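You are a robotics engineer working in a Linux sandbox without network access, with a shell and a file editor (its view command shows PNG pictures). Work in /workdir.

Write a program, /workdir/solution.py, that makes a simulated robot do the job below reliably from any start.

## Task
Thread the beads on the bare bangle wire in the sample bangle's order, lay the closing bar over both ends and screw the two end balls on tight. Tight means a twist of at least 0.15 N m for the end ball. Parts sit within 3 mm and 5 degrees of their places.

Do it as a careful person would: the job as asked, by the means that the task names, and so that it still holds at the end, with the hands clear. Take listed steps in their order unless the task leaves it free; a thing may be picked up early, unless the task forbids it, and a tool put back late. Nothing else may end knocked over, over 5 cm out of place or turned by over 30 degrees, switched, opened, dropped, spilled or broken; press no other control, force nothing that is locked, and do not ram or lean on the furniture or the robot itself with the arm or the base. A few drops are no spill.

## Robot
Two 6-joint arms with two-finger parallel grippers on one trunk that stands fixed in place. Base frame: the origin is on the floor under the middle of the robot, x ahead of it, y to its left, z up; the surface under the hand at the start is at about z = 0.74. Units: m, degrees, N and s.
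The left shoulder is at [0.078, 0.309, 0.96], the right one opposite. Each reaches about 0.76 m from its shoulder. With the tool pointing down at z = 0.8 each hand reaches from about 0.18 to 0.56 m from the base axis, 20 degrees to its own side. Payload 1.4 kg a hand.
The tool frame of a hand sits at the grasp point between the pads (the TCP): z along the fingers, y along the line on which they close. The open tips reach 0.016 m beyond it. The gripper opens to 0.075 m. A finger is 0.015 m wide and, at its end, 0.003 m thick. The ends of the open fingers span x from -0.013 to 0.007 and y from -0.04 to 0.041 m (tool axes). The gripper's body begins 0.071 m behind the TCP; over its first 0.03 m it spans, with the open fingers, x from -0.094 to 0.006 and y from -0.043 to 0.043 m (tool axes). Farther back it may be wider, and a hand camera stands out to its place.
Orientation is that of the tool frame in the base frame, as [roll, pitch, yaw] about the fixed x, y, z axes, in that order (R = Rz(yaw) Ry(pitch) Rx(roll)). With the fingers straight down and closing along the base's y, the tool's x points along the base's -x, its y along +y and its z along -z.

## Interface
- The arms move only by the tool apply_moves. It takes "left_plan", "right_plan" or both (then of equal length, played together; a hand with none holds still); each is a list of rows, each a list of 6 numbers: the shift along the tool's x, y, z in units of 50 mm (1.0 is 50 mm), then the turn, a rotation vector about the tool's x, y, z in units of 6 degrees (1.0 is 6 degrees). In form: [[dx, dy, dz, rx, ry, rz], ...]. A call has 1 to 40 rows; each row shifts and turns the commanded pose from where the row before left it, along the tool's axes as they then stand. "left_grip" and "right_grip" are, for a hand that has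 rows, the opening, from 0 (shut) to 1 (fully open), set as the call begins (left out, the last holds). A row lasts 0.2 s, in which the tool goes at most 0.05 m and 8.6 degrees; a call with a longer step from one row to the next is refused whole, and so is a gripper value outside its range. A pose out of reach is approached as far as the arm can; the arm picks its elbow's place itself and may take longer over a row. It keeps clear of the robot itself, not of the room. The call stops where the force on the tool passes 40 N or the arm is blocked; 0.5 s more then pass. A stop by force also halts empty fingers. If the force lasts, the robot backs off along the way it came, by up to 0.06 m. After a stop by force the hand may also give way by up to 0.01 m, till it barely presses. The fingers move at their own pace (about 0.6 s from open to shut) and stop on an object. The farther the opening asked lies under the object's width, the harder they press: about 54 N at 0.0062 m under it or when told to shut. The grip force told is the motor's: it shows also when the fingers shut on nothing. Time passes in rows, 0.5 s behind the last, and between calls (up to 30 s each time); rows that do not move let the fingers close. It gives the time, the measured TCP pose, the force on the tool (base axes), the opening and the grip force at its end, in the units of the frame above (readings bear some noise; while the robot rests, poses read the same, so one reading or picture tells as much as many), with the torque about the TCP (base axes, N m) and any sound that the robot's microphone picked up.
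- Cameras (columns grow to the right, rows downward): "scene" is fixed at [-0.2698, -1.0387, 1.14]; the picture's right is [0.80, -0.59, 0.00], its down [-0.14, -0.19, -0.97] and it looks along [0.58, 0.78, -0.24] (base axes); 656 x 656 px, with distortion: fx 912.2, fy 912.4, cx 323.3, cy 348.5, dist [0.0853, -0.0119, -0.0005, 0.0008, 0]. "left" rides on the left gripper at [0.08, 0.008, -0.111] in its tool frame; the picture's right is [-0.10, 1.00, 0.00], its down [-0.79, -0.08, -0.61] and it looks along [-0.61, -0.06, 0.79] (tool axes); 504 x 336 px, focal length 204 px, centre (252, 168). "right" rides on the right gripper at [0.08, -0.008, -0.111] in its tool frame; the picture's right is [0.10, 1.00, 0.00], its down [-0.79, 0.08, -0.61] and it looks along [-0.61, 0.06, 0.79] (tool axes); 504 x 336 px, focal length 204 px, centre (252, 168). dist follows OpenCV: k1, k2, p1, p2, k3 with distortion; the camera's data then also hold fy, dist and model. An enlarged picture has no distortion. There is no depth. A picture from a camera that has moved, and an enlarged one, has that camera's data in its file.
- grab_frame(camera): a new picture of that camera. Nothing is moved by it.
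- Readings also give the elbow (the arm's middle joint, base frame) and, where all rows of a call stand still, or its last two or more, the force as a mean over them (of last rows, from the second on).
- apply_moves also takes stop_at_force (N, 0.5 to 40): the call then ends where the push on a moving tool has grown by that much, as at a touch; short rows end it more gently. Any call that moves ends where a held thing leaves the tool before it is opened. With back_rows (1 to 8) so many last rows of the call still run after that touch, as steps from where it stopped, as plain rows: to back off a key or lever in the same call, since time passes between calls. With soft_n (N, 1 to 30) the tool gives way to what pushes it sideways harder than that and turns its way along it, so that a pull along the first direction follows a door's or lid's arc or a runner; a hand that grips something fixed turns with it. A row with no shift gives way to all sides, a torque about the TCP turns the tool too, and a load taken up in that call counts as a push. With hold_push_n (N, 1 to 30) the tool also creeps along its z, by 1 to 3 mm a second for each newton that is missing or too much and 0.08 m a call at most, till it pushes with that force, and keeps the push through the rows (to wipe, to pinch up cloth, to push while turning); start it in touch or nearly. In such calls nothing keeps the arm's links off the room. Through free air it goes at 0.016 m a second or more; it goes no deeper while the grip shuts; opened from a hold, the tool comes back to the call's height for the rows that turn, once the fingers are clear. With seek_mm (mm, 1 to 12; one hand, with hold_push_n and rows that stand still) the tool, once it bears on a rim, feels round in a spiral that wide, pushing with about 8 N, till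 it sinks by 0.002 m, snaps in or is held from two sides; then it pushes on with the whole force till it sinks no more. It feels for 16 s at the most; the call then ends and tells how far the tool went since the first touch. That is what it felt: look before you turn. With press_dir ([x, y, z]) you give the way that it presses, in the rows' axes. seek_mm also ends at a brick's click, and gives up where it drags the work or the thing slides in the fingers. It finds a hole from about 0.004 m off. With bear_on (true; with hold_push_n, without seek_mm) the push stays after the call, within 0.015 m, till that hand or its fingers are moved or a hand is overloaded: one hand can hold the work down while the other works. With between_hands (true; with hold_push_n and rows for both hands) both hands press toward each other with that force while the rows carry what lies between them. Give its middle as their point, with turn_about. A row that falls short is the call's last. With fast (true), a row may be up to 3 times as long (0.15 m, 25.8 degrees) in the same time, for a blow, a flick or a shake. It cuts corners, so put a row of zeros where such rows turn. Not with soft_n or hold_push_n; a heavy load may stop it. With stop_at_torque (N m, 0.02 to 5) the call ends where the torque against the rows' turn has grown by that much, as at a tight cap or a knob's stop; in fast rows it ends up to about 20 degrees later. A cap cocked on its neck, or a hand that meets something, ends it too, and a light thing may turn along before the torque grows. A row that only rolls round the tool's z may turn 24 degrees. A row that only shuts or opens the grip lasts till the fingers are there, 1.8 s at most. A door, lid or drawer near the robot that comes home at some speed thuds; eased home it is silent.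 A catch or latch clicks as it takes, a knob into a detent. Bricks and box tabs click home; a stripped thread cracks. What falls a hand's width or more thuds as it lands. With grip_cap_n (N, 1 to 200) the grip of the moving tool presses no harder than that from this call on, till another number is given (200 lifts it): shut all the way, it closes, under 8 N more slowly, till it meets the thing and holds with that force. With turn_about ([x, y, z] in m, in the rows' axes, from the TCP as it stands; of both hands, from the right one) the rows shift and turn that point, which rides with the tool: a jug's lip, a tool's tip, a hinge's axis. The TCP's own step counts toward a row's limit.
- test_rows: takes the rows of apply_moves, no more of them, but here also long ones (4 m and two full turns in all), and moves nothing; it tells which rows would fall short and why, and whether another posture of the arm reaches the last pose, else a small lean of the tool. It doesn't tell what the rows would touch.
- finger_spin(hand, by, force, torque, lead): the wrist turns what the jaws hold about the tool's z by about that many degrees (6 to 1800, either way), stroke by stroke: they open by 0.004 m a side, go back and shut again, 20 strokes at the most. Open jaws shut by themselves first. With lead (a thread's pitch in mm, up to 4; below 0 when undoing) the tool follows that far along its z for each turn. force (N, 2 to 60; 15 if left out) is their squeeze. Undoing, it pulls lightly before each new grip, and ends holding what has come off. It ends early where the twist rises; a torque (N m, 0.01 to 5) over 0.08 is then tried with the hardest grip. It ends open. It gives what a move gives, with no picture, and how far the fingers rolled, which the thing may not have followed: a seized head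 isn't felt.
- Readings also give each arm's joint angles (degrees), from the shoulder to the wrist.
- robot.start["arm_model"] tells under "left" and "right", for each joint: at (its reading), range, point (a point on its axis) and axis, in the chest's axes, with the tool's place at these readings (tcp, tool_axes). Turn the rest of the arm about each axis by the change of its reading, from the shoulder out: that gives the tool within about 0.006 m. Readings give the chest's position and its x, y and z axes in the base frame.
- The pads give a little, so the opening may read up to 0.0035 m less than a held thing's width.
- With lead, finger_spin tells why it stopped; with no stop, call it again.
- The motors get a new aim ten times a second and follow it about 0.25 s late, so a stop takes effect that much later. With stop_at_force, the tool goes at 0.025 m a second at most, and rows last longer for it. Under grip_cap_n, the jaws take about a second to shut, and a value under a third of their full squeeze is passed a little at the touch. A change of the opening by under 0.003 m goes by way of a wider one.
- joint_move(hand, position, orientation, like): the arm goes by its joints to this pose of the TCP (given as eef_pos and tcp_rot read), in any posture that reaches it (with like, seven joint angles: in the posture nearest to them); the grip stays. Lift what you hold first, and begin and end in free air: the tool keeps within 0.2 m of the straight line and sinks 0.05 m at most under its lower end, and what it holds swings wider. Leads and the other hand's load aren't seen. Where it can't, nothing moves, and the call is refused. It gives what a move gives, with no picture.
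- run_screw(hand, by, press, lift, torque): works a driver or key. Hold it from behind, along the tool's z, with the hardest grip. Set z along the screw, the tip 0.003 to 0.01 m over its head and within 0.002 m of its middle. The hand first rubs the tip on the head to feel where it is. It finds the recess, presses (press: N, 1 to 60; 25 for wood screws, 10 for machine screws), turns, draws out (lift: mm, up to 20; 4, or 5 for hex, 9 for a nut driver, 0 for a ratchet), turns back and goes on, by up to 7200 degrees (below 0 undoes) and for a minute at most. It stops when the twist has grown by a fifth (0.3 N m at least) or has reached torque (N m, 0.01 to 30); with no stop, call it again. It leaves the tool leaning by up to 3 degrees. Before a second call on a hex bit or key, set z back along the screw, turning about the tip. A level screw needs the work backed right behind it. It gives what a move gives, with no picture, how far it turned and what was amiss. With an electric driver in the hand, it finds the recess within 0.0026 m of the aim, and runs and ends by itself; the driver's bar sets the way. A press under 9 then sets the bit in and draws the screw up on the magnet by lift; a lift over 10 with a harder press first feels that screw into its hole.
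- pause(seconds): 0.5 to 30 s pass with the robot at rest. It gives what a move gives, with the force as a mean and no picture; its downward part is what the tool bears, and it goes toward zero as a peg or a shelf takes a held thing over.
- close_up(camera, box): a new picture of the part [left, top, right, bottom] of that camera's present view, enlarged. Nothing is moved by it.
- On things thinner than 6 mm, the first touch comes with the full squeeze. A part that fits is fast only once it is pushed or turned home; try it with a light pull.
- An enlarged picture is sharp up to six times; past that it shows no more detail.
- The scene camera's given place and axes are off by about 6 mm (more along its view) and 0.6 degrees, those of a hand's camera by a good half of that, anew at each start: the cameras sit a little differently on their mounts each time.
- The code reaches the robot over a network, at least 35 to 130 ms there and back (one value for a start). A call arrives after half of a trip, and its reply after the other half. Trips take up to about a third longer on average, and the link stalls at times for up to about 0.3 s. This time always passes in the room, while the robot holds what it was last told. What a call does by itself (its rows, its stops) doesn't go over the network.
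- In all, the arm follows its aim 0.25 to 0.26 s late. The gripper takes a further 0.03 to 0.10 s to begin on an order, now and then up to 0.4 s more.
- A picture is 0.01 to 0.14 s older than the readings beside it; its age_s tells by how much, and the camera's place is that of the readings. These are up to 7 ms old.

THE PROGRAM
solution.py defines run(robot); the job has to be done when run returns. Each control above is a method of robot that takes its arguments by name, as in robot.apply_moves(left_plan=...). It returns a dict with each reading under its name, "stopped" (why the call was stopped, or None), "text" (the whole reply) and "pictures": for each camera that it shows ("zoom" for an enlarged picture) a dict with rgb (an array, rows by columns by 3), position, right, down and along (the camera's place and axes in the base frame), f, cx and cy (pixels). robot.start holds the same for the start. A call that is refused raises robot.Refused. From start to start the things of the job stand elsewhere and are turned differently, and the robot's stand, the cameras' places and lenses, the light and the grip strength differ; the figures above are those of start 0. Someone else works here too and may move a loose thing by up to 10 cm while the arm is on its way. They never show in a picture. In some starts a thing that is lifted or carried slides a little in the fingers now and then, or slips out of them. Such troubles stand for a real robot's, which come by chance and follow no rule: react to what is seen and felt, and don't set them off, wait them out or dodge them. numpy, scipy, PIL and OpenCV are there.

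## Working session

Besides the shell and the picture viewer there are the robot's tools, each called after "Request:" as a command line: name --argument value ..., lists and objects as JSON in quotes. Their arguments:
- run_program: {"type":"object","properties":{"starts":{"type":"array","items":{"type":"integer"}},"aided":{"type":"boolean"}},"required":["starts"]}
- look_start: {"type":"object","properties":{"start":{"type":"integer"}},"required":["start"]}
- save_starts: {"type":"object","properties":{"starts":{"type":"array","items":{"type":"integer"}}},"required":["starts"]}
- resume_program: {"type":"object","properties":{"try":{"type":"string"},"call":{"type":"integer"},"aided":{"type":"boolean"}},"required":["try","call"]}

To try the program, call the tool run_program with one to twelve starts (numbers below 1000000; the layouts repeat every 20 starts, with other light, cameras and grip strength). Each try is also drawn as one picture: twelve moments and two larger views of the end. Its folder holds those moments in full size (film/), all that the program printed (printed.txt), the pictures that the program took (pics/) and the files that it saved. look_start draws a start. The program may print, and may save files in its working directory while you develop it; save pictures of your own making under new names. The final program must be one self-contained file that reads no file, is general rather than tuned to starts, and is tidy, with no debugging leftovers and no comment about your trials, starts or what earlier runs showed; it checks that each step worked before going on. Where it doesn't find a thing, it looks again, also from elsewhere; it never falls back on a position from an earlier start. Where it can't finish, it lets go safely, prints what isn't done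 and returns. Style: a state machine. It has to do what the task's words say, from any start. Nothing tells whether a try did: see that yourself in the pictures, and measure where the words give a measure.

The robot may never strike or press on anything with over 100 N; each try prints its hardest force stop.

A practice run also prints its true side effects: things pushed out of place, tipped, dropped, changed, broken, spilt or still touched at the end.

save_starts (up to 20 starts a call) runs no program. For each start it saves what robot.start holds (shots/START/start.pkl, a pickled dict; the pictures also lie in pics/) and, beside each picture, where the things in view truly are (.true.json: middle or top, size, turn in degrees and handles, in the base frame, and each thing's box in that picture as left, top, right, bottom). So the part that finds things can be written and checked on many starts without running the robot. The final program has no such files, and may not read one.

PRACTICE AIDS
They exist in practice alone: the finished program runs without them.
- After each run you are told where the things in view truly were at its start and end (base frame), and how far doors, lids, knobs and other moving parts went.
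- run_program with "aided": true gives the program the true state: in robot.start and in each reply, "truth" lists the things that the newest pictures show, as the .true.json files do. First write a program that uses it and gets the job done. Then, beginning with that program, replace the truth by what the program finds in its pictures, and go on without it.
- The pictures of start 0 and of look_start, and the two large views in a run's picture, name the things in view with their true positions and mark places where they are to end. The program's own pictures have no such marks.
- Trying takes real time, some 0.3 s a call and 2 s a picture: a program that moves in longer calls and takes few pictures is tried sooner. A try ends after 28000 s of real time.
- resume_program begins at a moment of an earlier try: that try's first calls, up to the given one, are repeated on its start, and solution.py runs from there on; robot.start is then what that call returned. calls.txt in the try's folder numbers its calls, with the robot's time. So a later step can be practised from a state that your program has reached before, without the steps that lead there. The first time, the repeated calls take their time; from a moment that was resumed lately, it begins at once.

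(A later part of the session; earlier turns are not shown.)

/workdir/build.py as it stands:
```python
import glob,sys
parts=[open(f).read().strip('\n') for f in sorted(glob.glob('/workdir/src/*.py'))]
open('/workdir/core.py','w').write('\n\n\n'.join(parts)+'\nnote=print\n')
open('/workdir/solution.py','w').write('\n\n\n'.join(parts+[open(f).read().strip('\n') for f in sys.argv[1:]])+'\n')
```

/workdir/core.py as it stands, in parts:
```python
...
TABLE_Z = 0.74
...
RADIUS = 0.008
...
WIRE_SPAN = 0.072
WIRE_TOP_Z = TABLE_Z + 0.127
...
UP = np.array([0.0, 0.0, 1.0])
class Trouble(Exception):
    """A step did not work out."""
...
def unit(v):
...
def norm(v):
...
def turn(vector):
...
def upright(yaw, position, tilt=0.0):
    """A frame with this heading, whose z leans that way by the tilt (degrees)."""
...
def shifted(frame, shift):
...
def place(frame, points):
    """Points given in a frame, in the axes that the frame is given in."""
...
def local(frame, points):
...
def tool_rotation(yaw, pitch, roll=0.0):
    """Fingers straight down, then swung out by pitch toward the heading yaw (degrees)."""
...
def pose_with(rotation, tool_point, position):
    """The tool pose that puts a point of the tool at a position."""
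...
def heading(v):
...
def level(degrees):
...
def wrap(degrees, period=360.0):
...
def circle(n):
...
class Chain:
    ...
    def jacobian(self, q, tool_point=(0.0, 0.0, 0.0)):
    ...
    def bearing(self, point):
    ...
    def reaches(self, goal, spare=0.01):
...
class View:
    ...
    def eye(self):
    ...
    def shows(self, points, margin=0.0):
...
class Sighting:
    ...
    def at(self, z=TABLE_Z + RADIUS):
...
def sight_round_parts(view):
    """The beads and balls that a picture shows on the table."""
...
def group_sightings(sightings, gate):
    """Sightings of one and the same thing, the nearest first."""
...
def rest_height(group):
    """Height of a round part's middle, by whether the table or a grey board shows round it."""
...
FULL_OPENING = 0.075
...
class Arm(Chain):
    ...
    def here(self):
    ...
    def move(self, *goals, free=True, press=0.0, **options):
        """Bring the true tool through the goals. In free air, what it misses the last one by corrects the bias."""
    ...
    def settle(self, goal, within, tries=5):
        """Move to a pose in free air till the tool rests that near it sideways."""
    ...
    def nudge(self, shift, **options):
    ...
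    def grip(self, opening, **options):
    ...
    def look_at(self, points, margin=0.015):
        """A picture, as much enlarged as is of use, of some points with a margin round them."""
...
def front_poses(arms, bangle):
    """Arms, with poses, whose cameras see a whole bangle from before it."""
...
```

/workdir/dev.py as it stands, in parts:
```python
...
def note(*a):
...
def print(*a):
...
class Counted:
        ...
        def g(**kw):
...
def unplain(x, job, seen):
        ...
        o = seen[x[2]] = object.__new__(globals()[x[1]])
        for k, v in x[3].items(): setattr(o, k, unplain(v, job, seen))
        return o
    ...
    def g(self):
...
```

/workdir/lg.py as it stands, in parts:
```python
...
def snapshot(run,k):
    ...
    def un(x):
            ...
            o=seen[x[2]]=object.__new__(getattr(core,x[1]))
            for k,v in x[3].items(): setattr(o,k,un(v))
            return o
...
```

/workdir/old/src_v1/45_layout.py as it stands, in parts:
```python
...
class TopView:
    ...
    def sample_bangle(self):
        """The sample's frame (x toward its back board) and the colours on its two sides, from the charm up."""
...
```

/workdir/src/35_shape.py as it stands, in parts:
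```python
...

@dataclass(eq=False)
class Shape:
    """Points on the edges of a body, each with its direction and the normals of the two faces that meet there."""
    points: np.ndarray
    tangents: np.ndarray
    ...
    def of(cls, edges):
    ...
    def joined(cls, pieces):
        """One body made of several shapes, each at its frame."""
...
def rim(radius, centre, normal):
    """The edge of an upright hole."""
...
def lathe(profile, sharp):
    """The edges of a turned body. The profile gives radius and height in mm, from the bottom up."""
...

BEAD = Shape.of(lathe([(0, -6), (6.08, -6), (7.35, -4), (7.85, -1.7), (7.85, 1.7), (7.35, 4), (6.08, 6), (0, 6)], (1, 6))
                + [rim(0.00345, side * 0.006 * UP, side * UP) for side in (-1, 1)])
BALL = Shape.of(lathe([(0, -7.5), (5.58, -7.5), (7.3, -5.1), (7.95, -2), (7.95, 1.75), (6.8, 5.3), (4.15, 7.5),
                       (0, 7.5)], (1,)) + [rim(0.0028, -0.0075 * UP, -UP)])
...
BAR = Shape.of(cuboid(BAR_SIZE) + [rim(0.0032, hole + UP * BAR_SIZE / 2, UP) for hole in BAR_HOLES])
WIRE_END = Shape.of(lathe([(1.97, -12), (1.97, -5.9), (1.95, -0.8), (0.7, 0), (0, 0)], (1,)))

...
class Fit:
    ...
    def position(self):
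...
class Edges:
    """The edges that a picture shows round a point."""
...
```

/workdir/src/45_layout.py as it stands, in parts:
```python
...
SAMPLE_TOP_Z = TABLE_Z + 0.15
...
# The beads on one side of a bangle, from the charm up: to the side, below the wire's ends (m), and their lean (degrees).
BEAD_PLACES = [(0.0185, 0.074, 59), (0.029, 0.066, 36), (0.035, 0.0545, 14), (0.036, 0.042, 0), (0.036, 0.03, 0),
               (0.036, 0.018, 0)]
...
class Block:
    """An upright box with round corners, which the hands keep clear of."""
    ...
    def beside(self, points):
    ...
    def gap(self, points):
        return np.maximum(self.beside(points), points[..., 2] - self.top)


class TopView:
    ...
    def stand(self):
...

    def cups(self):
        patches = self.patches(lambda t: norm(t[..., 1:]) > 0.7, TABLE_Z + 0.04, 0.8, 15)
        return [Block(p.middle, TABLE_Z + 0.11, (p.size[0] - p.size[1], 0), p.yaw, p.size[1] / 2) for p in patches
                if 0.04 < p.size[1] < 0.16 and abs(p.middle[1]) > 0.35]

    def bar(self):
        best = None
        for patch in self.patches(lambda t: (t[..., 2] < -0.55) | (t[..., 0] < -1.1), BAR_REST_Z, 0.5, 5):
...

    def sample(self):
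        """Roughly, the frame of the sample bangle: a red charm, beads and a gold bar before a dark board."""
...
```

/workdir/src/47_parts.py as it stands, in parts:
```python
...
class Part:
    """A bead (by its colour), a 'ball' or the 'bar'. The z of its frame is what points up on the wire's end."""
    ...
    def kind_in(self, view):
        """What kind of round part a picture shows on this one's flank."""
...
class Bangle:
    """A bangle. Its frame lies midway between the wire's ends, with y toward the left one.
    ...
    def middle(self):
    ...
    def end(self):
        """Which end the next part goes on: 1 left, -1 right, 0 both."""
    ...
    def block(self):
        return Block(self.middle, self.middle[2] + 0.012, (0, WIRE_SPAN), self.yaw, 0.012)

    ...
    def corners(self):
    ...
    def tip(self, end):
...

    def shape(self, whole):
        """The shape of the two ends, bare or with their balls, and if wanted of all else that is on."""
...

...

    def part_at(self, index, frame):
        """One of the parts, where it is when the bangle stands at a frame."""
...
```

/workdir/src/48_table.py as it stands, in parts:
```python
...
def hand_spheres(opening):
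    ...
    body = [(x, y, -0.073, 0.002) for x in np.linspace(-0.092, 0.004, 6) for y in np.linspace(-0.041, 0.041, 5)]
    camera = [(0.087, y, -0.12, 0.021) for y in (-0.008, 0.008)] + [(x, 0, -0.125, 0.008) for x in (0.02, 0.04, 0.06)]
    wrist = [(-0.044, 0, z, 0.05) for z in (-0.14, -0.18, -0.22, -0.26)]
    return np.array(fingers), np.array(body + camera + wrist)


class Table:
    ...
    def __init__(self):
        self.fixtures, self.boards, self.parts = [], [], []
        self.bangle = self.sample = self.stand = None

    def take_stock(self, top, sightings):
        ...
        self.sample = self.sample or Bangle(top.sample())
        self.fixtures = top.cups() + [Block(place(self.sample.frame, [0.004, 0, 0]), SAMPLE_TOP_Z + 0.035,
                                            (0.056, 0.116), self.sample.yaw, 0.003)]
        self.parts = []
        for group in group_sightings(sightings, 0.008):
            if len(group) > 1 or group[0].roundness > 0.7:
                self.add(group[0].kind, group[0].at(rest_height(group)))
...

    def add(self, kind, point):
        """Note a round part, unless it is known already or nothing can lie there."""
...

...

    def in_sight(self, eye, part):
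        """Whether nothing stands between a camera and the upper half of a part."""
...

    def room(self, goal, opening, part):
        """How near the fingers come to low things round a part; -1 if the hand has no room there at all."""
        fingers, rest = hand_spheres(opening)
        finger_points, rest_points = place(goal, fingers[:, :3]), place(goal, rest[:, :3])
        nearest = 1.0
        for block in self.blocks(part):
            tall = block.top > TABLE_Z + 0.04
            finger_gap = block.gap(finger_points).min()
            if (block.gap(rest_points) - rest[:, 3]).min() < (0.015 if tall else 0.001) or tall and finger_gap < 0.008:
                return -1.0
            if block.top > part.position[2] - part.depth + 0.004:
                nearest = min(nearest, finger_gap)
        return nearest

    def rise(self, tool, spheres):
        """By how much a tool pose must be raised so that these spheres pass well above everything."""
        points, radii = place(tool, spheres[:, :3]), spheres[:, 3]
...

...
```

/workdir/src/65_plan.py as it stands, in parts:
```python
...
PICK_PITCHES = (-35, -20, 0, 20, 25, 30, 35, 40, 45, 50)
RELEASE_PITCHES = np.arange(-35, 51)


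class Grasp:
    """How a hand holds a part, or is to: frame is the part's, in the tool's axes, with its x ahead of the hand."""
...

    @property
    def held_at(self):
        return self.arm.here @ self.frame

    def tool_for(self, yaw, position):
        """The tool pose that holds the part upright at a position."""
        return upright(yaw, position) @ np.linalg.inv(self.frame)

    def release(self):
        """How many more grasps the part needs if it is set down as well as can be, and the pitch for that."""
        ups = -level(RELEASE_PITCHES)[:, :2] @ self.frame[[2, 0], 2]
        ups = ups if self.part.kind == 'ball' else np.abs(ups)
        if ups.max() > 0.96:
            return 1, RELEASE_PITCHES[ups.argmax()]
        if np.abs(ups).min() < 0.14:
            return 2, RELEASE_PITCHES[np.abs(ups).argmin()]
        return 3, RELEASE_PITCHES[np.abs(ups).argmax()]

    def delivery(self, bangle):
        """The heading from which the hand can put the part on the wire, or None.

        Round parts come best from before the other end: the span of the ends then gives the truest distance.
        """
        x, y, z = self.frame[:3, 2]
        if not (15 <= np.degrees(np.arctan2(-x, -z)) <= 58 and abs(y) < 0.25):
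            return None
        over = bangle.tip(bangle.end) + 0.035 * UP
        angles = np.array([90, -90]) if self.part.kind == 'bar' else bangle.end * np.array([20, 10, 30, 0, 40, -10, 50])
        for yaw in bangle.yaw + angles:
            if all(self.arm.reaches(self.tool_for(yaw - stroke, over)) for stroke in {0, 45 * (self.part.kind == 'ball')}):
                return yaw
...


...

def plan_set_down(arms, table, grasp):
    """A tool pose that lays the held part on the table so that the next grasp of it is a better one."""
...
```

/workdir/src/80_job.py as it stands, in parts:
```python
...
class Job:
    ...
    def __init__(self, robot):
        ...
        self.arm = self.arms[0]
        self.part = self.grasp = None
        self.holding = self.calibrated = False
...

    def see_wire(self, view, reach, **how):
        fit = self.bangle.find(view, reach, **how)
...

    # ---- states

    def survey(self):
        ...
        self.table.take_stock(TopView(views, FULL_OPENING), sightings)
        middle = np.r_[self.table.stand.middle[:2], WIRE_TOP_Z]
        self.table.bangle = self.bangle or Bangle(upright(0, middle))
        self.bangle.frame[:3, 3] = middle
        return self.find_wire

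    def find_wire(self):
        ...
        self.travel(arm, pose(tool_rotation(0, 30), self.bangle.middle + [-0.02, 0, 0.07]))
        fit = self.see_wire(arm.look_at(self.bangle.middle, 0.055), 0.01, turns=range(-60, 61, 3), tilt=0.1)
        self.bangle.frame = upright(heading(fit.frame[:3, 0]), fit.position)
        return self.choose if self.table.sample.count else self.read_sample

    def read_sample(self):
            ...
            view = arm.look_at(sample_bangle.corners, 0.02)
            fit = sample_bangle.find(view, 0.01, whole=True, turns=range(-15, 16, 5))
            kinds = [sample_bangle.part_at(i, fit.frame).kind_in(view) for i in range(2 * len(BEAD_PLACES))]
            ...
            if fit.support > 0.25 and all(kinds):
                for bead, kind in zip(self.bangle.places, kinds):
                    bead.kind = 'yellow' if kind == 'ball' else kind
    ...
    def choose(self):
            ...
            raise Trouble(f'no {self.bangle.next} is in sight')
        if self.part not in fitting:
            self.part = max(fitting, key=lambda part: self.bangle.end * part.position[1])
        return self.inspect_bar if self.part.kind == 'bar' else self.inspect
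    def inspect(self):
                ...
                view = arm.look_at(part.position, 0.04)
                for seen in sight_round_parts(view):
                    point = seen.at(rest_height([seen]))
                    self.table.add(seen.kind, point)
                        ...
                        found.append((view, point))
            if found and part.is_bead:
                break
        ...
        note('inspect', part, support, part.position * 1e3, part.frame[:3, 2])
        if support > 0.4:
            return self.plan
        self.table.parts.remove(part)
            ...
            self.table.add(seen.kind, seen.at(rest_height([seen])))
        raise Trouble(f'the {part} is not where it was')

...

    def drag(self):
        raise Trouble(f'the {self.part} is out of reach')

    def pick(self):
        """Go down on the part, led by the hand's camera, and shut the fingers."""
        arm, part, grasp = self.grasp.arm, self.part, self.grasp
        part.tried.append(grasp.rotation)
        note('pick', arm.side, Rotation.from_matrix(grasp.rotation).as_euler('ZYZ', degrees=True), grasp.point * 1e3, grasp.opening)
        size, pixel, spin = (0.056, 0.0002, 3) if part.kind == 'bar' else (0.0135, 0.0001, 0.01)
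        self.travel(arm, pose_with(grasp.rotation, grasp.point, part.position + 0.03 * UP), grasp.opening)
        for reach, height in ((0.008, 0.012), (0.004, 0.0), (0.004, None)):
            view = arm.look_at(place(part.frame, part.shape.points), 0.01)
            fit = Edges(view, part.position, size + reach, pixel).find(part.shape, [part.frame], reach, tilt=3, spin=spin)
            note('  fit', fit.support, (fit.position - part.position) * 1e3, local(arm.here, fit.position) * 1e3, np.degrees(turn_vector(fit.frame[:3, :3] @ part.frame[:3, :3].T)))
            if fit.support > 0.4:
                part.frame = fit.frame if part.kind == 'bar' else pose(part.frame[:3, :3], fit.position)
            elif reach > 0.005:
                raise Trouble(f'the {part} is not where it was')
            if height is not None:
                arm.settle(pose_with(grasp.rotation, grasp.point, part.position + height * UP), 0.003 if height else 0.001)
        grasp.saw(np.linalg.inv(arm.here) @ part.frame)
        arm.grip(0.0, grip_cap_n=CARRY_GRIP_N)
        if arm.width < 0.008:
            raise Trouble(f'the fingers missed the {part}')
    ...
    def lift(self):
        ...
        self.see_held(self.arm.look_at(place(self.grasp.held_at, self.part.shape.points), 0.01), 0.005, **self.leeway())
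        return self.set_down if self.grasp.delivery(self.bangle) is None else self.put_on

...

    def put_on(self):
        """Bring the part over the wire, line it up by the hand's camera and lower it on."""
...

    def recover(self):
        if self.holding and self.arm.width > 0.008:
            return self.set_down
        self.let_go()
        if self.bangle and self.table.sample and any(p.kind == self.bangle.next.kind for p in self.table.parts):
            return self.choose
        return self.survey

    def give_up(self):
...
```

View /workdir/tmp/a.jpg

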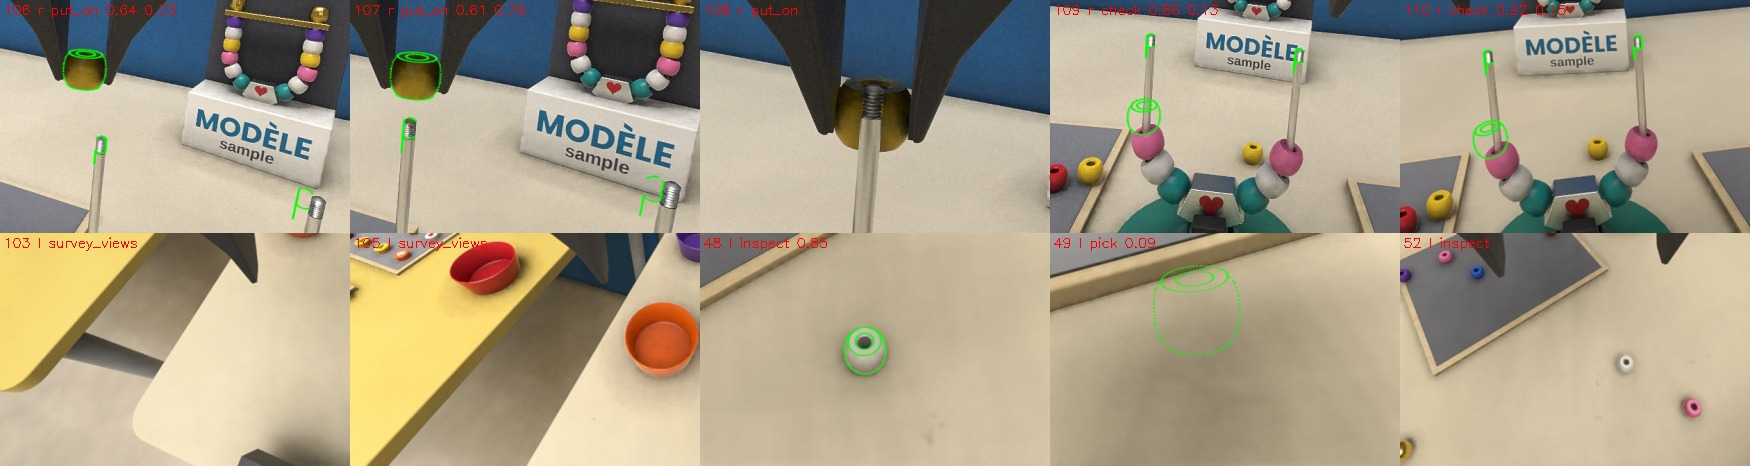

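```bash
cd /workdir && cat > ed.py <<'E'
def sub(path, *pairs):
    s=open('/workdir/'+path).read()
    for a,b in zip(pairs[::2],pairs[1::2]):
        if isinstance(a,tuple):
            i=s.index(a[0]); j=s.index(a[1],i+1) if a[1] else len(s); s=s[:i]+b+s[j:]
        else:
            assert s.count(a)==1,(path,a,s.count(a)); s=s.replace(a,b)
    open('/workdir/'+path,'w').write(s)
E
python3 - <<'E'
import sys; sys.path.insert(0,'/workdir')
from ed import sub
sub('src/35_shape.py',
"(6.08, -6), (7.35, -4), (7.85, -1.7), (7.85, 1.7), (7.35, 4), (6.08, 6)","(6.17, -6), (7.43, -4), (7.93, -1.7), (7.93, 1.7), (7.43, 4), (6.17, 6)",
"rim(0.00345","rim(0.0035",
("WIRE_END = ","\n\n\n@dataclass"),"""THREAD = [(1.97, -5.9), (1.95, -0.8), (0.7, 0), (0, 0)]
WIRE_END = Shape.of(lathe([(1.97, -11)] + THREAD, (1,)))
WIRE_STUB = Shape.of(lathe(THREAD, ()))""")
sub('src/45_layout.py',
("BEAD_PLACES = ","\n\n\n@dataclass"),"""BEAD_PLACES = [(0.02, 0.0775, 57), (0.029, 0.068, 36), (0.035, 0.056, 14), (0.036, 0.043, 0), (0.036, 0.0305, 0),
               (0.036, 0.0185, 0)]""",
("    def cups(self)","    def bar(self)"),'''    def cups(self):
        """Dishes, which show round at the height of their rim, and taller cups."""
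        patches = self.patches(lambda t: norm(t[..., 1:]) > 0.7, TABLE_Z + 0.04, 0.8, 15)
        return [Block(p.middle, TABLE_Z + (0.04 if p.size[0] - p.size[1] < 0.016 else 0.11), (p.size[0] - p.size[1], 0),
                      p.yaw, p.size[1] / 2) for p in patches if 0.04 < p.size[1] < 0.16 and abs(p.middle[1]) > 0.35]

''')
sub('src/47_parts.py',
"self.middle[2] + 0.012, (0, WIRE_SPAN), self.yaw, 0.012)","self.middle[2] + RADIUS, (0, WIRE_SPAN), self.yaw, RADIUS)",
("    def shape(self, whole)","    def part_at"),'''    def end_marks(self):
        """What shows at each end, with its frame: the bare wire, its stub over the bar, or the ball."""
        bare = WIRE_STUB if self.count > len(self.places) - 3 else WIRE_END
        return [(BALL, ball.frame) if ball in self.places[:self.count] else (bare, upright(0, ball.position * [1, 1, 0]))
                for ball in self.places[-2:]]

    def find(self, view, turns):
        """Find it in a picture, turned by about one of these angles. Returns how well the picture bears it out."""
        pieces = self.end_marks() + [(p.shape, p.frame) for p in self.places[:self.count] if p.kind != 'ball']
        edges = Edges(view, self.corners.mean(0), 0.07, 0.0003)
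        sight = unit(self.middle - view.eye)
        guesses = [upright(self.yaw + angle, self.middle + far * sight) for angle in turns for far in (-0.004, 0, 0.004)]
        fit = edges.find(Shape.joined(pieces), guesses, 0.01, keep=4, depth=0.005, tilt=0.1, spin=5)
        self.frame = upright(heading(fit.frame[:3, 0]), fit.position)
        return fit.support

    def find_ends(self, view, reach, in_front=()):
        """Where a picture shows the two ends. Their distance from the camera follows from their span."""
        rays, fars = [], []
        for shape, frame in self.end_marks():
            guess = self.frame @ frame
            fit = Edges(view, guess[:3, 3], 0.0135 + reach, 0.00013, in_front).find(shape, [guess], reach, depth=1e-4)
            note('end', fit.support, (fit.position - guess[:3, 3]) * 1e3)
            if fit.support < 0.45:
                raise Trouble('the wire is not where it was')
            rays.append(fit.position - frame[2, 3] * UP - view.eye)
        along, sights = self.frame[:3, 1], unit(rays)
        weights = np.eye(3) + 10 * np.outer(along, along)
        design = np.vstack([weights @ (sights.T * [1, -1]), 0.12 * np.eye(2)])
        fars = np.linalg.lstsq(design, np.r_[weights @ (WIRE_SPAN * along - rays[0] + rays[1]), 0, 0], rcond=None)[0]
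        tips = view.eye + rays + fars[:, None] * sights
        note('fars', fars * 1e3, (tips[0] - tips[1] - WIRE_SPAN * along) * 1e3)
        if norm(tips[0] - tips[1] - WIRE_SPAN * along) > 0.0025 or np.abs(fars).max() > reach:
            raise Trouble('the ends of the wire are not seen clearly')
        return tips

''',
("    def part_at",None),'''    def part_at(self, index):
        return Part(self.places[index].kind, self.frame @ self.places[index].frame)
''',
"rays, fars = [], []","rays = []")
sub('src/48_table.py',
("    camera = [","    return np.array(fingers)"),'''    cube = [0.087, 0, -0.12] + np.array(list(itertools.product((-0.009, 0.009), (-0.017, 0, 0.017), (-0.009, 0.009)))) @ turn([0, 0.66, 0])
    camera = [(*corner, 0.004) for corner in cube] + [(x, 0, -0.125, 0.006) for x in (0.0, 0.02, 0.04, 0.06)]
    wrist = [(-0.044, 0, z, 0.034) for z in np.arange(-0.28, -0.1, 0.025)] + [(-0.1, 0, -0.19, 0.04)]
''',
("        self.fixtures = top.cups()","        self.parts = []\n        for"),"        self.cups = top.cups()\n",
"self.fixtures, self.boards, self.parts = [], [], []","self.cups, self.boards, self.parts = [], [], []",
"        for group in group_sightings(sightings, 0.008):\n","        self.bangle = self.bangle or Bangle(np.eye(4))\n        self.bangle.frame[:3, 3] = [*self.stand.middle[:2], WIRE_TOP_Z]\n        for group in group_sightings([seen for seen in sightings if self.is_loose(seen)], 0.008):\n",
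("    def add(self","    def in_sight"),'''    @property
    def fixtures(self):
        """The tall things: cups, the bangle, and the sample with its base and its back board."""
        frame, yaw = self.sample.frame, self.sample.yaw
        return self.cups + [self.bangle.block, Block(frame[:3, 3], TABLE_Z + 0.055, (0.055, 0.112), yaw),
                            Block(place(frame, [0.008, 0, 0]), SAMPLE_TOP_Z + 0.03, (0.036, 0.1), yaw)]

    def is_loose(self, seen):
        """Whether a sighting is of a part on the table, not of something on a tall thing before it."""
        line = np.linspace(seen.at(), seen.view.eye, 100)
        return all(block.gap(line).min() > 0 for block in self.fixtures)

    def add(self, kind, point):
        if not any(p.kind == kind and norm(p.position - point) < 0.012 for p in self.parts):
            self.parts.append(Part(kind, upright(0, point)))

    def update(self, view, middle, radius):
        """Take the round parts about a place from a new picture. Returns the kinds and places of those it shows."""
        found = [(s.kind, s.at(rest_height([s]))) for s in sight_round_parts(view) if self.is_loose(s)]
        self.parts = [p for p in self.parts if p.kind == 'bar' or norm(p.position - middle) > radius
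                      or any(p.kind == kind and norm(p.position - point) < 0.012 for kind, point in found)]
        for kind, point in found:
            self.add(kind, point)
        return found

    def blocks(self, without=None):
        return ([self.SURFACE, self.ROBOT_BASE, self.stand] + self.fixtures + self.boards
                + [p.block for p in self.parts if without is None or norm(p.position - without.position) > 0.01])

''',
("    def room(self","    def rise"),'''    def room(self, goal, opening, part):
        """How much room the hand has when it is at a part. Down to -0.004 m it may still do."""
        fingers, rest = hand_spheres(opening)
        finger_points, rest_points = place(goal, fingers[:, :3]), place(goal, rest[:, :3])
        gaps = []
        for block in self.blocks(part):
            finger_gap, rest_gap = block.gap(finger_points).min(), (block.gap(rest_points) - rest[:, 3]).min()
            if block.top > TABLE_Z + 0.03:
                gaps.append(min(finger_gap, rest_gap) - 0.009)
            else:
                gaps.append(2 * rest_gap - 0.004)
                if block.top > part.position[2] - part.depth + 0.004:
                    gaps.append(finger_gap)
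        return min(gaps)

''')
sub('src/45_layout.py',"        return np.maximum(self.beside(points), points[..., 2] - self.top)","""        out = np.stack([self.beside(points), points[..., 2] - self.top], -1)
        return norm(np.maximum(out, 0)) + np.minimum(out.max(-1), 0)""")
sub('src/65_plan.py',"45, 50)\n","45, 50, 53)\n",
"def plan_set_down",'''def plan_drag(arms, table, part):
    """An arm, its pose with the lower open finger on top of a part, and a shift that brings the part nearer."""
    for arm in sorted(arms, key=lambda a: norm(a.foot - part.position)):
        for pitch, swing, roll in itertools.product((60, 68, 76), (0, -10, 10, -25, 25, -40, 40), (90, -90)):
            yaw = arm.bearing(part.position) + swing
            finger = np.array([0, -np.sign(roll) * (FULL_OPENING / 2 + 0.003), 0.016])
            goal = pose_with(tool_rotation(yaw, pitch, roll), finger, part.position + part.depth * UP + 0.002 * level(yaw))
            shift = -0.04 * level(yaw)
            if (all(table.room(shifted(goal, t * shift), FULL_OPENING, part) > -0.004 for t in (0, 0.5, 1))
                    and arm.reaches(shifted(goal, 0.01 * UP), spare=0.005)):
                return arm, goal, shift
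    raise Trouble(f'the {part} is out of reach')


def plan_strokes(arms, ball):
    """The arm that can swing its hand farthest round a ball on the wire, and its headings, clockwise."""
    def headings(arm):
        return [yaw for yaw in arm.bearing(ball) + np.arange(63, -64, -7)
                if arm.reaches(pose_with(tool_rotation(yaw, SCREW_PITCH), SCREW_POINT, ball + 0.005 * UP), spare=0.015)]
    return max(((arm, headings(arm)) for arm in arms), key=lambda plan: len(plan[1]) - norm(plan[0].foot - ball))


def plan_set_down''',
"RELEASE_PITCHES = np.arange(-35, 51)\n","RELEASE_PITCHES = np.arange(-35, 51)\nSCREW_PITCH = 35\nSCREW_POINT = np.array([0.0025, 0, 0.012])\n")
sub('src/80_job.py',
("    def see_wire","    # ---- states"),'''    def see_wire(self, view, reach, in_front=()):
        """Find the end of the wire that the next part goes on. Returns the heading from its right end to its left."""
        left, right = self.bangle.find_ends(view, reach, in_front)
        share = (1 + self.bangle.end) / 2
        self.bangle.frame[:3, 3] += share * left + (1 - share) * right - self.bangle.tip(self.bangle.end)
        return heading(left - right)

''',
("        middle = np.r_[self.table.stand","        return self.find_wire"),"",
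("        fit = self.see_wire(arm.look_at(self.bangle.middle","        return self.choose if"),'''        turns = range(-8, 9, 4) if self.bangle.count else range(-60, 61, 4)
        support = self.bangle.find(arm.look_at(self.bangle.corners), turns)
        note('wire', support, self.bangle.middle * 1e3, self.bangle.yaw)
        if support < 0.25:
            raise Trouble('the wire is not in sight')
''',
("            fit = sample_bangle.find(","                for bead, kind"),'''            support = sample_bangle.find(view, range(-15, 16, 5))
            kinds = [sample_bangle.part_at(i).kind_in(view) for i in range(2 * len(BEAD_PLACES))]
            note('sample', support, sample_bangle.middle * 1e3, sample_bangle.yaw, kinds)
            if support > 0.25 and all(kinds):
''',
("                for seen in sight_round_parts(view):\n                    point","            if found and"),'''                found += [(view, point) for kind, point in self.table.update(view, part.position, 0.03)
                          if kind == part.kind and norm(point - part.position) < 0.012][:1]
''',
"            if found and part.is_bead:","            if part.is_bead or not found:",
("        if support > 0.4:\n            return self.plan","        raise Trouble(f'the {part} is not where"),'''        self.table.parts = [other for other in self.table.parts if other is not part] + [part] * (support > 0.4)
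        if support > 0.4:
            return self.plan
        self.table.update(self.arm.look_at(part.position, 0.12), part.position, 0)
''',
("    def drag(self)","    def pick(self)"),'''    def drag(self):
        """Draw a part that cannot be grasped nearer, with a fingertip on its top."""
        part = self.part
        arm, goal, shift = plan_drag(self.arms, self.table, part)
        note('drag', arm.side, Rotation.from_matrix(goal[:3, :3]).as_euler('ZYZ', degrees=True))
        self.travel(arm, shifted(goal, 0.035 * UP + shift / 2), FULL_OPENING)
        arm.settle(shifted(goal, 0.012 * UP), 0.002)
        arm.grip(FULL_OPENING)
        fit = Edges(arm.look_at(part.position), part.position, 0.024).find(part.shape, [part.frame], 0.01, tilt=3)
        note('  fit', fit.support, (fit.position - part.position) * 1e3)
        if fit.support < 0.4:
            raise Trouble(f'the {part} is not where it was')
        goal = shifted(goal, fit.position - part.position)
        arm.settle(shifted(goal, 0.004 * UP), 0.001)
        arm.move(shifted(goal, -0.001 * UP), step=0.003, rest=1, free=False, press=1)
        arm.look_at(part.position); note('  on', (arm.here - goal)[:3, 3] * 1e3)
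        arm.move(*[shifted(goal, t * shift - 0.001 * UP) for t in np.linspace(0.1, 1, 10)], rest=1, free=False, press=1)
        arm.look_at(part.position + shift, 0.04); note('  off', (arm.here - shifted(goal, shift))[:3, 3] * 1e3)
        arm.nudge(0.02 * UP, step=0.005)
        part.frame = shifted(part.frame, shift)
        return self.choose

''',
("    def put_on(self)","    def recover"),'''    def line_up(self):
        """Bring the part over the wire, and find both by the hand's camera."""
        arm, grasp, bangle = self.arm, self.grasp, self.bangle
        is_bar = self.part.kind == 'bar'
        over = self.part.height / 2 * UP - 0.018 * is_bar * level(bangle.yaw)
        self.travel(arm, grasp.tool_for(self.yaw, bangle.tip(bangle.end) + over + 0.018 * UP))
        for reach, gap in ((0.009, 0.008), (0.005, None)):
            body = place(grasp.held_at, self.part.shape.points)
            view = arm.look_at([bangle.tip(1), bangle.tip(-1), *body], reach + 0.008)
            span = self.see_wire(view, reach, [body])
            self.see_held(view, 0.004, **self.leeway())
            self.yaw += is_bar * wrap(span - self.yaw, 180)
            if gap:
                arm.settle(grasp.tool_for(self.yaw, bangle.tip(bangle.end) + over + gap * UP), 0.002)
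        return self.start_ball if self.part.kind == 'ball' else self.thread

    def over_wire(self, height, ahead=0.0, aside=0.0, turned=0.0):
        """The tool pose with the underside of the held part so high over the wire's end."""
        shift = (self.part.height / 2 + height) * UP + ahead * level(self.yaw) + aside * level(self.yaw + 90)
        return self.grasp.tool_for(self.yaw + turned, self.bangle.tip(self.bangle.end) + shift)

    def sunk(self):
        note('  sunk', local(upright(self.yaw, self.bangle.tip(self.bangle.end) + self.part.height / 2 * UP), self.grasp.held_at[:3, 3]) * 1e3)
        return self.bangle.middle[2] + self.part.height / 2 - self.grasp.held_at[2, 3]

    def thread(self):
        """Lower a bead or the bar on the wire. If it lands on the tip, rub it round till the tip finds the hole."""
        arm = self.arm
        arm.settle(self.over_wire(0.003), 0.0008)
        arm.move(self.over_wire(-0.006), step=0.003, rest=1, free=False)
        for radius in (0.002, 0.0035, 0.005, None):
            if self.sunk() > 0.0037:
                break
            if not radius:
                arm.move(self.over_wire(0.008), step=0.004)
                raise Trouble(f'the {self.part} does not go on the wire')
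            arm.move(*[self.over_wire(-0.006, radius * x, 0.0012 * y) for x, y in [*circle(10), (1, 0), (0, 0)]],
                     step=0.002, rest=1, free=False)
        depth = 0.009 if self.part.kind == 'bar' else 0.013
        arm.move(self.over_wire(-depth), step=0.004, free=False)
        if self.sunk() < 0.6 * depth:
            arm.move(self.over_wire(0.008), step=0.004)
            raise Trouble(f'the {self.part} sticks on the wire')
        if self.part.kind == 'bar': arm.look_at(place(self.grasp.held_at, self.part.shape.points))
        self.let_go()
        return self.check

    def start_ball(self):
        """Press the ball lightly on the thread and turn it in. It has caught if it withstands a light pull."""
        arm = self.arm
        arm.settle(self.over_wire(0.002), 0.0006)
        for press in (0.3, 2.0):
            arm.move(self.over_wire(-0.001), step=0.003, rest=1, free=False, press=press)
            self.sunk()
        arm.look_at(self.grasp.held_at[:3, 3])
        arm.move(*[self.over_wire(-0.001, turned=-angle) for angle in range(5, 46, 5)], rest=1, free=False, press=2.0)
        self.sunk()
        arm.move(self.over_wire(0.007, turned=-45), step=0.003, rest=1, free=False)
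        arm.look_at(self.grasp.held_at[:3, 3])
        if self.sunk() < -0.004:
            raise Trouble('the end ball has not caught the thread')
        arm.move(self.over_wire(0.0, turned=-45), free=False)
        self.let_go()
        return self.screw

    def screw(self):
        """Turn the ball down, stroke by stroke, by swinging the hand round it."""
        ball = self.bangle.tip(self.bangle.end) + 0.005 * UP
        arm, yaws = plan_strokes(self.arms, ball)
        rotations = [tool_rotation(yaw, SCREW_PITCH) for yaw in yaws]
        note('strokes', arm.side, yaws[0], yaws[-1])
        self.travel(arm, pose_with(rotations[0], SCREW_POINT, ball + 0.012 * UP), 0.032)
        drift = np.zeros(3)
        for stroke in range(STROKES):
            view = arm.look_at(ball)
            fit = Edges(view, ball, 0.022, 0.00012).find(BALL, [upright(0, ball)], 0.008, depth=0.004, tilt=2)
            if fit.support < 0.35:
                raise Trouble('the end ball is not on the wire')
            ball = fit.position
            arm.settle(pose_with(rotations[0], SCREW_POINT, ball), 0.0012)
            point = local(arm.here, ball)
            cap, opt = DEV(self, stroke)
            arm.grip(0.0, grip_cap_n=cap)
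            stopped = arm.move(*[pose_with(r, point, ball + t * drift) for r, t in zip(rotations, np.linspace(0, 1, len(yaws)))][1:], swing=8, rest=3, free=False, **opt)
            r = arm.reading; F, M = np.array(r[arm.side + '_force']), np.array(r[arm.side + '_moment'])
            note('stroke', stroke, cap, fit.support, ball * 1e3, (place(arm.here, point) - ball) * 1e3, round(heading(-arm.here[:3, 0]) - yaws[-1], 1), F, M, (M + np.cross(arm.here[:3, 3] - ball, F))[2], arm.jacobian(arm.joints).T @ np.r_[F, M], r[arm.side + '_gripper_force'], arm.width, stopped)
            drift = (place(arm.here, point) - ball) * 0.7
            arm.grip(RELEASE_OPENING)
            arm.move(*[pose_with(r, SCREW_POINT, ball + t * drift + 0.004 * UP) for r, t in zip(rotations, np.linspace(0, 1, len(yaws))) if heading(-r[:, 0]) > heading(-arm.here[:3, 0])][::-1], swing=8, rest=1)
        self.let_go()
        return self.check

    def check(self):
        """See from before the bangle whether the next part is on it."""
        bangle = self.bangle
        for arm, goal in itertools.islice(front_poses(sorted(self.arms, key=lambda a: a is not self.arm), bangle), 2):
            self.travel(arm, goal, FULL_OPENING)
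            view = arm.look_at(bangle.corners)
            bangle.count += 1
            try:
                left, right = bangle.find_ends(view, 0.009)
            except Trouble:
                continue
            finally:
                bangle.count -= 1
            bangle.frame[:3, 3] = (left + right) / 2
            wanted = bangle.part_at(bangle.count)
            size, pixel = (0.06, 0.0003) if wanted.kind == 'bar' else (0.0175, 0.0002)
            fit = Edges(view, wanted.position, size, pixel).find(wanted.shape, [wanted.frame], 0.003, depth=1e-4, tilt=5)
            seen = Part(wanted.kind, fit.frame)
            note('check', wanted, fit.support, (fit.position - wanted.position) * 1e3, seen.kind_in(view))
            if fit.support > 0.35 and (wanted.kind == 'bar' or seen.kind_in(view) == wanted.kind):
                bangle.count, self.troubles = bangle.count + 1, 0
                return self.choose
        raise Trouble(f'the {bangle.next} is not on the bangle')

''',
"        return self.set_down if self.grasp.delivery(self.bangle) is None else self.put_on","        self.yaw = self.grasp.delivery(self.bangle)\n        return self.set_down if self.yaw is None else self.line_up",
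"self.part = self.grasp = None","self.part = self.grasp = self.yaw = None",
("        if self.holding and self.arm.width","        if self.bangle and"),'''        if self.holding and self.arm.width > 0.008:
            return self.lift if self.troubles % 3 else self.set_down
        if self.holding:
            self.part.frame = upright(0, [*self.grasp.held_at[:2, 3], TABLE_Z + RADIUS])
            self.table.parts.append(self.part)
        self.let_go()
''',
"        if self.part not in fitting:\n            self.part = max(fitting, key=lambda part: self.bangle.end * part.position[1])","        if self.part not in fitting or self.troubles % 4 == 3:\n            self.part = max(fitting, key=lambda part: self.bangle.end * part.position[1] - (part is self.part))")
E
cat > exp.py <<'E'
STROKES = 25
def DEV(job, stroke):
    mode = job.bangle.count
    if mode == 13: return (25 if stroke < 21 else 40 if stroke < 23 else 200), {}
    return 200, dict(stop_at_torque=0.16)
def _stop(job, name):
    b = job.bangle
    if name == 'choose' and b.count == 0:
        far = [p for p in job.table.parts if p.kind == 'pink' and p.position[0] > 0.78]
        if far: b.places[0].kind = 'pink'; job.part = far[0]; job.far = 1
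        elif not hasattr(job, 'far'): b.count = 13
    if name == 'choose' and b.count == 1: b.count = 13
    return job.troubles > 4
STOP = _stop
E
python3 build.py dev.py exp.py; cat > an34.py <<'E'
from lg import *
for run in ('018_start9','018_start5','018_start0','018_start4'):
    J=snapshot(run,-2) ; T=J.table; p=J.part
    T.cups=[Block(b.middle,.78,b.size,b.yaw,b.radius) for b in vars(T)['fixtures'][:-1]]
    t=time.time(); g=plan_grasp(J.arms,T,p)
    print(run,g and (g.arm.side,Rotation.from_matrix(g.rotation).as_euler('ZYZ',degrees=True),T.room(pose_with(g.rotation,g.point,p.position),g.opening,p)),time.time()-t)
    if not g: a,goal,s=plan_drag(J.arms,T,p); print(a.side,Rotation.from_matrix(goal[:3,:3]).as_euler('ZYZ',degrees=True),goal[:3,3]*1e3)
E
sed -i 's/for k,v in x\[3\].items(): setattr(o,k,un(v))/for k,v in x[3].items(): vars(o)[k]=un(v)/' lg.py; sed -i 's/setattr(o, k, unplain(v, job, seen))/vars(o)[k] = unplain(v, job, seen)/' dev.py; python3 an34.py
```

```text
018_start9 ('right', array([ 23.73, 140.00,  -0.00]), np.float64(0.018099128843606226)) 0.0544281005859375
018_start5 ('right', array([  18.84,  130.00,    0.00]), np.float64(0.011516843659429742)) 0.3542671203613281
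018_start0 ('left', array([-55.70, 145.00,   0.00]), np.float64(0.011430349858709067)) 0.06720519065856934
018_start4 ('left', array([-11.96, 127.00,  -0.00]), np.float64(0.002654230736768716)) 0.33506131172180176
```

```bash
cd /workdir && python3 build.py dev.py exp.py && python3 -m pyflakes solution.py 2>&1 | head
```

```text
python3.13: No module named pyflakes
```

Request:
run_program --starts '[0,6,1,15]'

```text
start 0: the program ran to its end; ended at 569 s after 333 calls; force stops 0; side effects: wb vice was pushed out of place; wb ballr is still touched; picture: runs/019_start0/film.png
truly, at the start (base frame, m): teal bead middle [0.436, -0.423, 0.746], turned 170.0 degrees; white bead middle [0.319, -0.256, 0.746], turned -151.0 degrees; pink bead middle [0.463, 0.197, 0.753], turned -137.0 degrees; yellow bead middle [0.604, -0.072, 0.746], turned -130.0 degrees; white bead middle [0.708, -0.31, 0.746], turned 76.0 degrees; purple bead middle [0.375, 0.134, 0.746], turned 119.0 degrees; teal bead middle [0.554, -0.345, 0.753], turned 118.0 degrees; white bead middle [0.403, -0.029, 0.746], turned 104.0 degrees; pink bead middle [0.337, 0.032, 0.746], turned -112.0 degrees; yellow bead middle [0.42, 0.022, 0.746], turned 65.0 degrees; white bead middle [0.619, -0.274, 0.746], turned -125.0 degrees; purple bead middle [0.485, 0.316, 0.746], turned 163.0 degrees; closing bar middle [0.607, 0.388, 0.758], turned -56.0 degrees; end ball middle [0.397, -0.084, 0.747], turned -155.0 degrees; end ball middle [0.35, -0.089, 0.747], turned -29.0 degrees; orange bead middle [0.454, -0.277, 0.753], turned -90.0 degrees
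truly, at the end (base frame, m): teal bead middle [0.436, -0.423, 0.746], turned 170.0 degrees; white bead middle [0.319, -0.256, 0.746], turned -151.0 degrees; pink bead middle [0.477, 0.218, 0.753], turned -137.0 degrees; yellow bead middle [0.604, -0.072, 0.746], turned -130.0 degrees; white bead middle [0.708, -0.31, 0.746], turned 76.0 degrees; purple bead middle [0.375, 0.134, 0.746], turned 119.0 degrees; teal bead middle [0.554, -0.345, 0.753], turned 118.0 degrees; white bead middle [0.381, -0.025, 0.746], turned 133.0 degrees; pink bead middle [0.337, 0.032, 0.746], turned -112.0 degrees; yellow bead middle [0.417, 0.05, 0.746], turned 105.0 degrees; white bead middle [0.619, -0.274, 0.746], turned -125.0 degrees; purple bead middle [0.485, 0.316, 0.746], turned 163.0 degrees; closing bar middle [0.607, 0.388, 0.758], turned -56.0 degrees; end ball middle [0.471, -0.019, 0.87], turned 79.0 degrees; end ball middle [0.497, -0.009, 0.884], turned -149.0 degrees; bare bangle wire middle [0.438, -0.005, 0.821], turned 156.0 degrees
inspect: the end ball is not where it was
screw: the end ball is not on the wire
lift: the end ball is not in the fingers as it was
line_up: the ends of the wire are not seen clearly
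line_up: the wire is not where it was

start 6: the program ran to its end; ended at 197 s after 137 calls; force stops 0; side effects: wb beadr2 is still touched; picture: runs/019_start6/film.png
truly, at the start (base frame, m): teal bead middle [0.59, -0.29, 0.753], turned -131.0 degrees; white bead middle [0.373, -0.279, 0.746], turned -29.0 degrees; pink bead middle [0.803, 0.261, 0.746], turned 65.0 degrees; yellow bead middle [0.585, -0.199, 0.753], turned 49.0 degrees; white bead middle [0.59, -0.127, 0.748], turned 178.0 degrees; purple bead middle [0.477, 0.047, 0.753], turned 121.0 degrees; teal bead middle [0.414, -0.057, 0.746], turned -17.0 degrees; white bead middle [0.46, 0.299, 0.746], turned 106.0 degrees; pink bead middle [0.507, 0.116, 0.753], turned 76.0 degrees; yellow bead middle [0.345, -0.068, 0.746], turned 163.0 degrees; white bead middle [0.372, -0.325, 0.746], turned -175.0 degrees; purple bead middle [0.668, 0.042, 0.746], turned -87.0 degrees; closing bar middle [0.464, 0.391, 0.758], turned -102.0 degrees; end ball middle [0.378, 0.1, 0.747], turned -122.0 degrees; end ball middle [0.385, -0.147, 0.747], turned 4.0 degrees; red bead middle [0.488, -0.175, 0.753], turned -89.0 degrees
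truly, at the end (base frame, m): teal bead middle [0.59, -0.29, 0.753], turned -131.0 degrees; white bead middle [0.373, -0.279, 0.746], turned -29.0 degrees; pink bead middle [0.81, 0.26, 0.746], turned 61.0 degrees; yellow bead middle [0.585, -0.199, 0.753], turned 49.0 degrees; white bead middle [0.59, -0.127, 0.748], turned 178.0 degrees; purple bead middle [0.477, 0.047, 0.753], turned 121.0 degrees; teal bead middle [0.414, -0.057, 0.746], turned -17.0 degrees; white bead middle [0.46, 0.299, 0.746], turned 106.0 degrees; pink bead middle [0.55, -0.016, 0.887], turned 112.0 degrees; yellow bead middle [0.345, -0.068, 0.746], turned 163.0 degrees; white bead middle [0.372, -0.325, 0.746], turned -175.0 degrees; purple bead middle [0.668, 0.042, 0.746], turned -87.0 degrees; closing bar middle [0.464, 0.391, 0.758], turned -102.0 degrees; end ball middle [0.378, 0.1, 0.747], turned -122.0 degrees; end ball middle [0.385, -0.147, 0.747], turned 4.0 degrees; bare bangle wire middle [0.548, -0.05, 0.821], turned -90.0 degrees
inspect: the pink bead is not where it was
inspect: the pink bead is not where it was
inspect: the pink bead is not where it was
line_up: the ends of the wire are not seen clearly
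line_up: the ends of the wire are not seen clearly

start 1: the program ran to its end; ended at 231 s after 172 calls; force stops 0; side effects: wb ballr is still touched; picture: runs/019_start1/film.png
truly, at the start (base frame, m): teal bead middle [0.531, -0.195, 0.753], turned 175.0 degrees; white bead middle [0.351, -0.433, 0.746], turned 75.0 degrees; pink bead middle [0.382, 0.038, 0.746], turned 178.0 degrees; yellow bead middle [0.391, -0.218, 0.746], turned 144.0 degrees; white bead middle [0.577, -0.106, 0.746], turned 179.0 degrees; purple bead middle [0.65, -0.038, 0.746], turned -70.0 degrees; teal bead middle [0.462, -0.466, 0.746], turned 108.0 degrees; white bead middle [0.746, 0.225, 0.746], turned -71.0 degrees; pink bead middle [0.692, 0.32, 0.746], turned 156.0 degrees; yellow bead middle [0.579, 0.14, 0.753], turned 77.0 degrees; white bead middle [0.696, -0.121, 0.746], turned 42.0 degrees; purple bead middle [0.443, 0.304, 0.746], turned 25.0 degrees; closing bar middle [0.505, 0.366, 0.758], turned -109.0 degrees; end ball middle [0.395, 0.164, 0.747], turned 144.0 degrees; end ball middle [0.346, -0.208, 0.747], turned 151.0 degrees; red bead middle [0.451, -0.171, 0.753], turned -90.0 degrees
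truly, at the end (base frame, m): teal bead middle [0.531, -0.195, 0.753], turned 175.0 degrees; white bead middle [0.351, -0.433, 0.746], turned 75.0 degrees; pink bead middle [0.382, 0.038, 0.746], turned 178.0 degrees; yellow bead middle [0.391, -0.218, 0.746], turned 144.0 degrees; white bead middle [0.577, -0.106, 0.746], turned 179.0 degrees; purple bead middle [0.65, -0.038, 0.746], turned -70.0 degrees; white bead middle [0.746, 0.225, 0.746], turned -71.0 degrees; pink bead middle [0.692, 0.32, 0.746], turned 156.0 degrees; yellow bead middle [0.579, 0.14, 0.753], turned 77.0 degrees; white bead middle [0.696, -0.121, 0.746], turned 42.0 degrees; purple bead middle [0.443, 0.304, 0.746], turned 25.0 degrees; closing bar middle [0.505, 0.366, 0.758], turned -109.0 degrees; end ball middle [0.352, -0.012, 0.747], turned 116.0 degrees; end ball middle [0.497, -0.01, 0.892], turned 158.0 degrees; bare bangle wire middle [0.498, -0.05, 0.821], turned -90.0 degrees; bangle vice middle [0.498, -0.05, 0.76], turned -90.0 degrees
start_ball: the end ball has not caught the thread
start_ball: the end ball has not caught the thread
start_ball: the end ball has not caught the thread
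line_up: the ends of the wire are not seen clearly
line_up: the ends of the wire are not seen clearly

start 15: the program ran to its end; ended at 110 s after 79 calls; force stops 0; side effects: none; picture: runs/019_start15/film.png
truly, at the start (base frame, m): teal bead middle [0.374, -0.328, 0.746], turned -31.0 degrees; white bead middle [0.685, -0.287, 0.746], turned -169.0 degrees; pink bead middle [0.381, 0.137, 0.746], turned 86.0 degrees; yellow bead middle [0.634, -0.333, 0.746], turned -14.0 degrees; white bead middle [0.396, -0.293, 0.746], turned -81.0 degrees; purple bead middle [0.372, 0.035, 0.746], turned -31.0 degrees; teal bead middle [0.546, -0.368, 0.753], turned -86.0 degrees; white bead middle [0.595, -0.099, 0.746], turned 83.0 degrees; pink bead middle [0.681, -0.001, 0.746], turned -178.0 degrees; yellow bead middle [0.335, 0.213, 0.746], turned -120.0 degrees; white bead middle [0.568, -0.404, 0.753], turned 119.0 degrees; purple bead middle [0.585, -0.058, 0.746], turned 36.0 degrees; closing bar middle [0.525, 0.343, 0.758], turned -120.0 degrees; end ball middle [0.292, -0.022, 0.747], turned -34.0 degrees; end ball middle [0.378, -0.35, 0.748], turned -86.0 degrees; red bead middle [0.451, -0.221, 0.753], turned -90.0 degrees
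truly, at the end (base frame, m): teal bead middle [0.374, -0.328, 0.746], turned -31.0 degrees; white bead middle [0.685, -0.287, 0.746], turned -169.0 degrees; pink bead middle [0.381, 0.137, 0.746], turned 86.0 degrees; yellow bead middle [0.634, -0.333, 0.746], turned -14.0 degrees; white bead middle [0.396, -0.293, 0.746], turned -81.0 degrees; purple bead middle [0.372, 0.035, 0.746], turned -31.0 degrees; teal bead middle [0.546, -0.368, 0.753], turned -86.0 degrees; white bead middle [0.595, -0.099, 0.746], turned 83.0 degrees; pink bead middle [0.681, -0.001, 0.746], turned -178.0 degrees; yellow bead middle [0.335, 0.213, 0.746], turned -120.0 degrees; white bead middle [0.568, -0.404, 0.753], turned 119.0 degrees; purple bead middle [0.585, -0.058, 0.746], turned 36.0 degrees; closing bar middle [0.525, 0.343, 0.758], turned -120.0 degrees; end ball middle [0.292, -0.022, 0.747], turned -34.0 degrees; end ball middle [0.378, -0.35, 0.748], turned -86.0 degrees; small parts board middle [0.525, 0.343, 0.748], turned -120.0 degrees
inspect: the end ball is not where it was
inspect: the end ball is not where it was
inspect: the end ball is not where it was
inspect: the end ball is not where it was
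inspect: the end ball is not where it was
```

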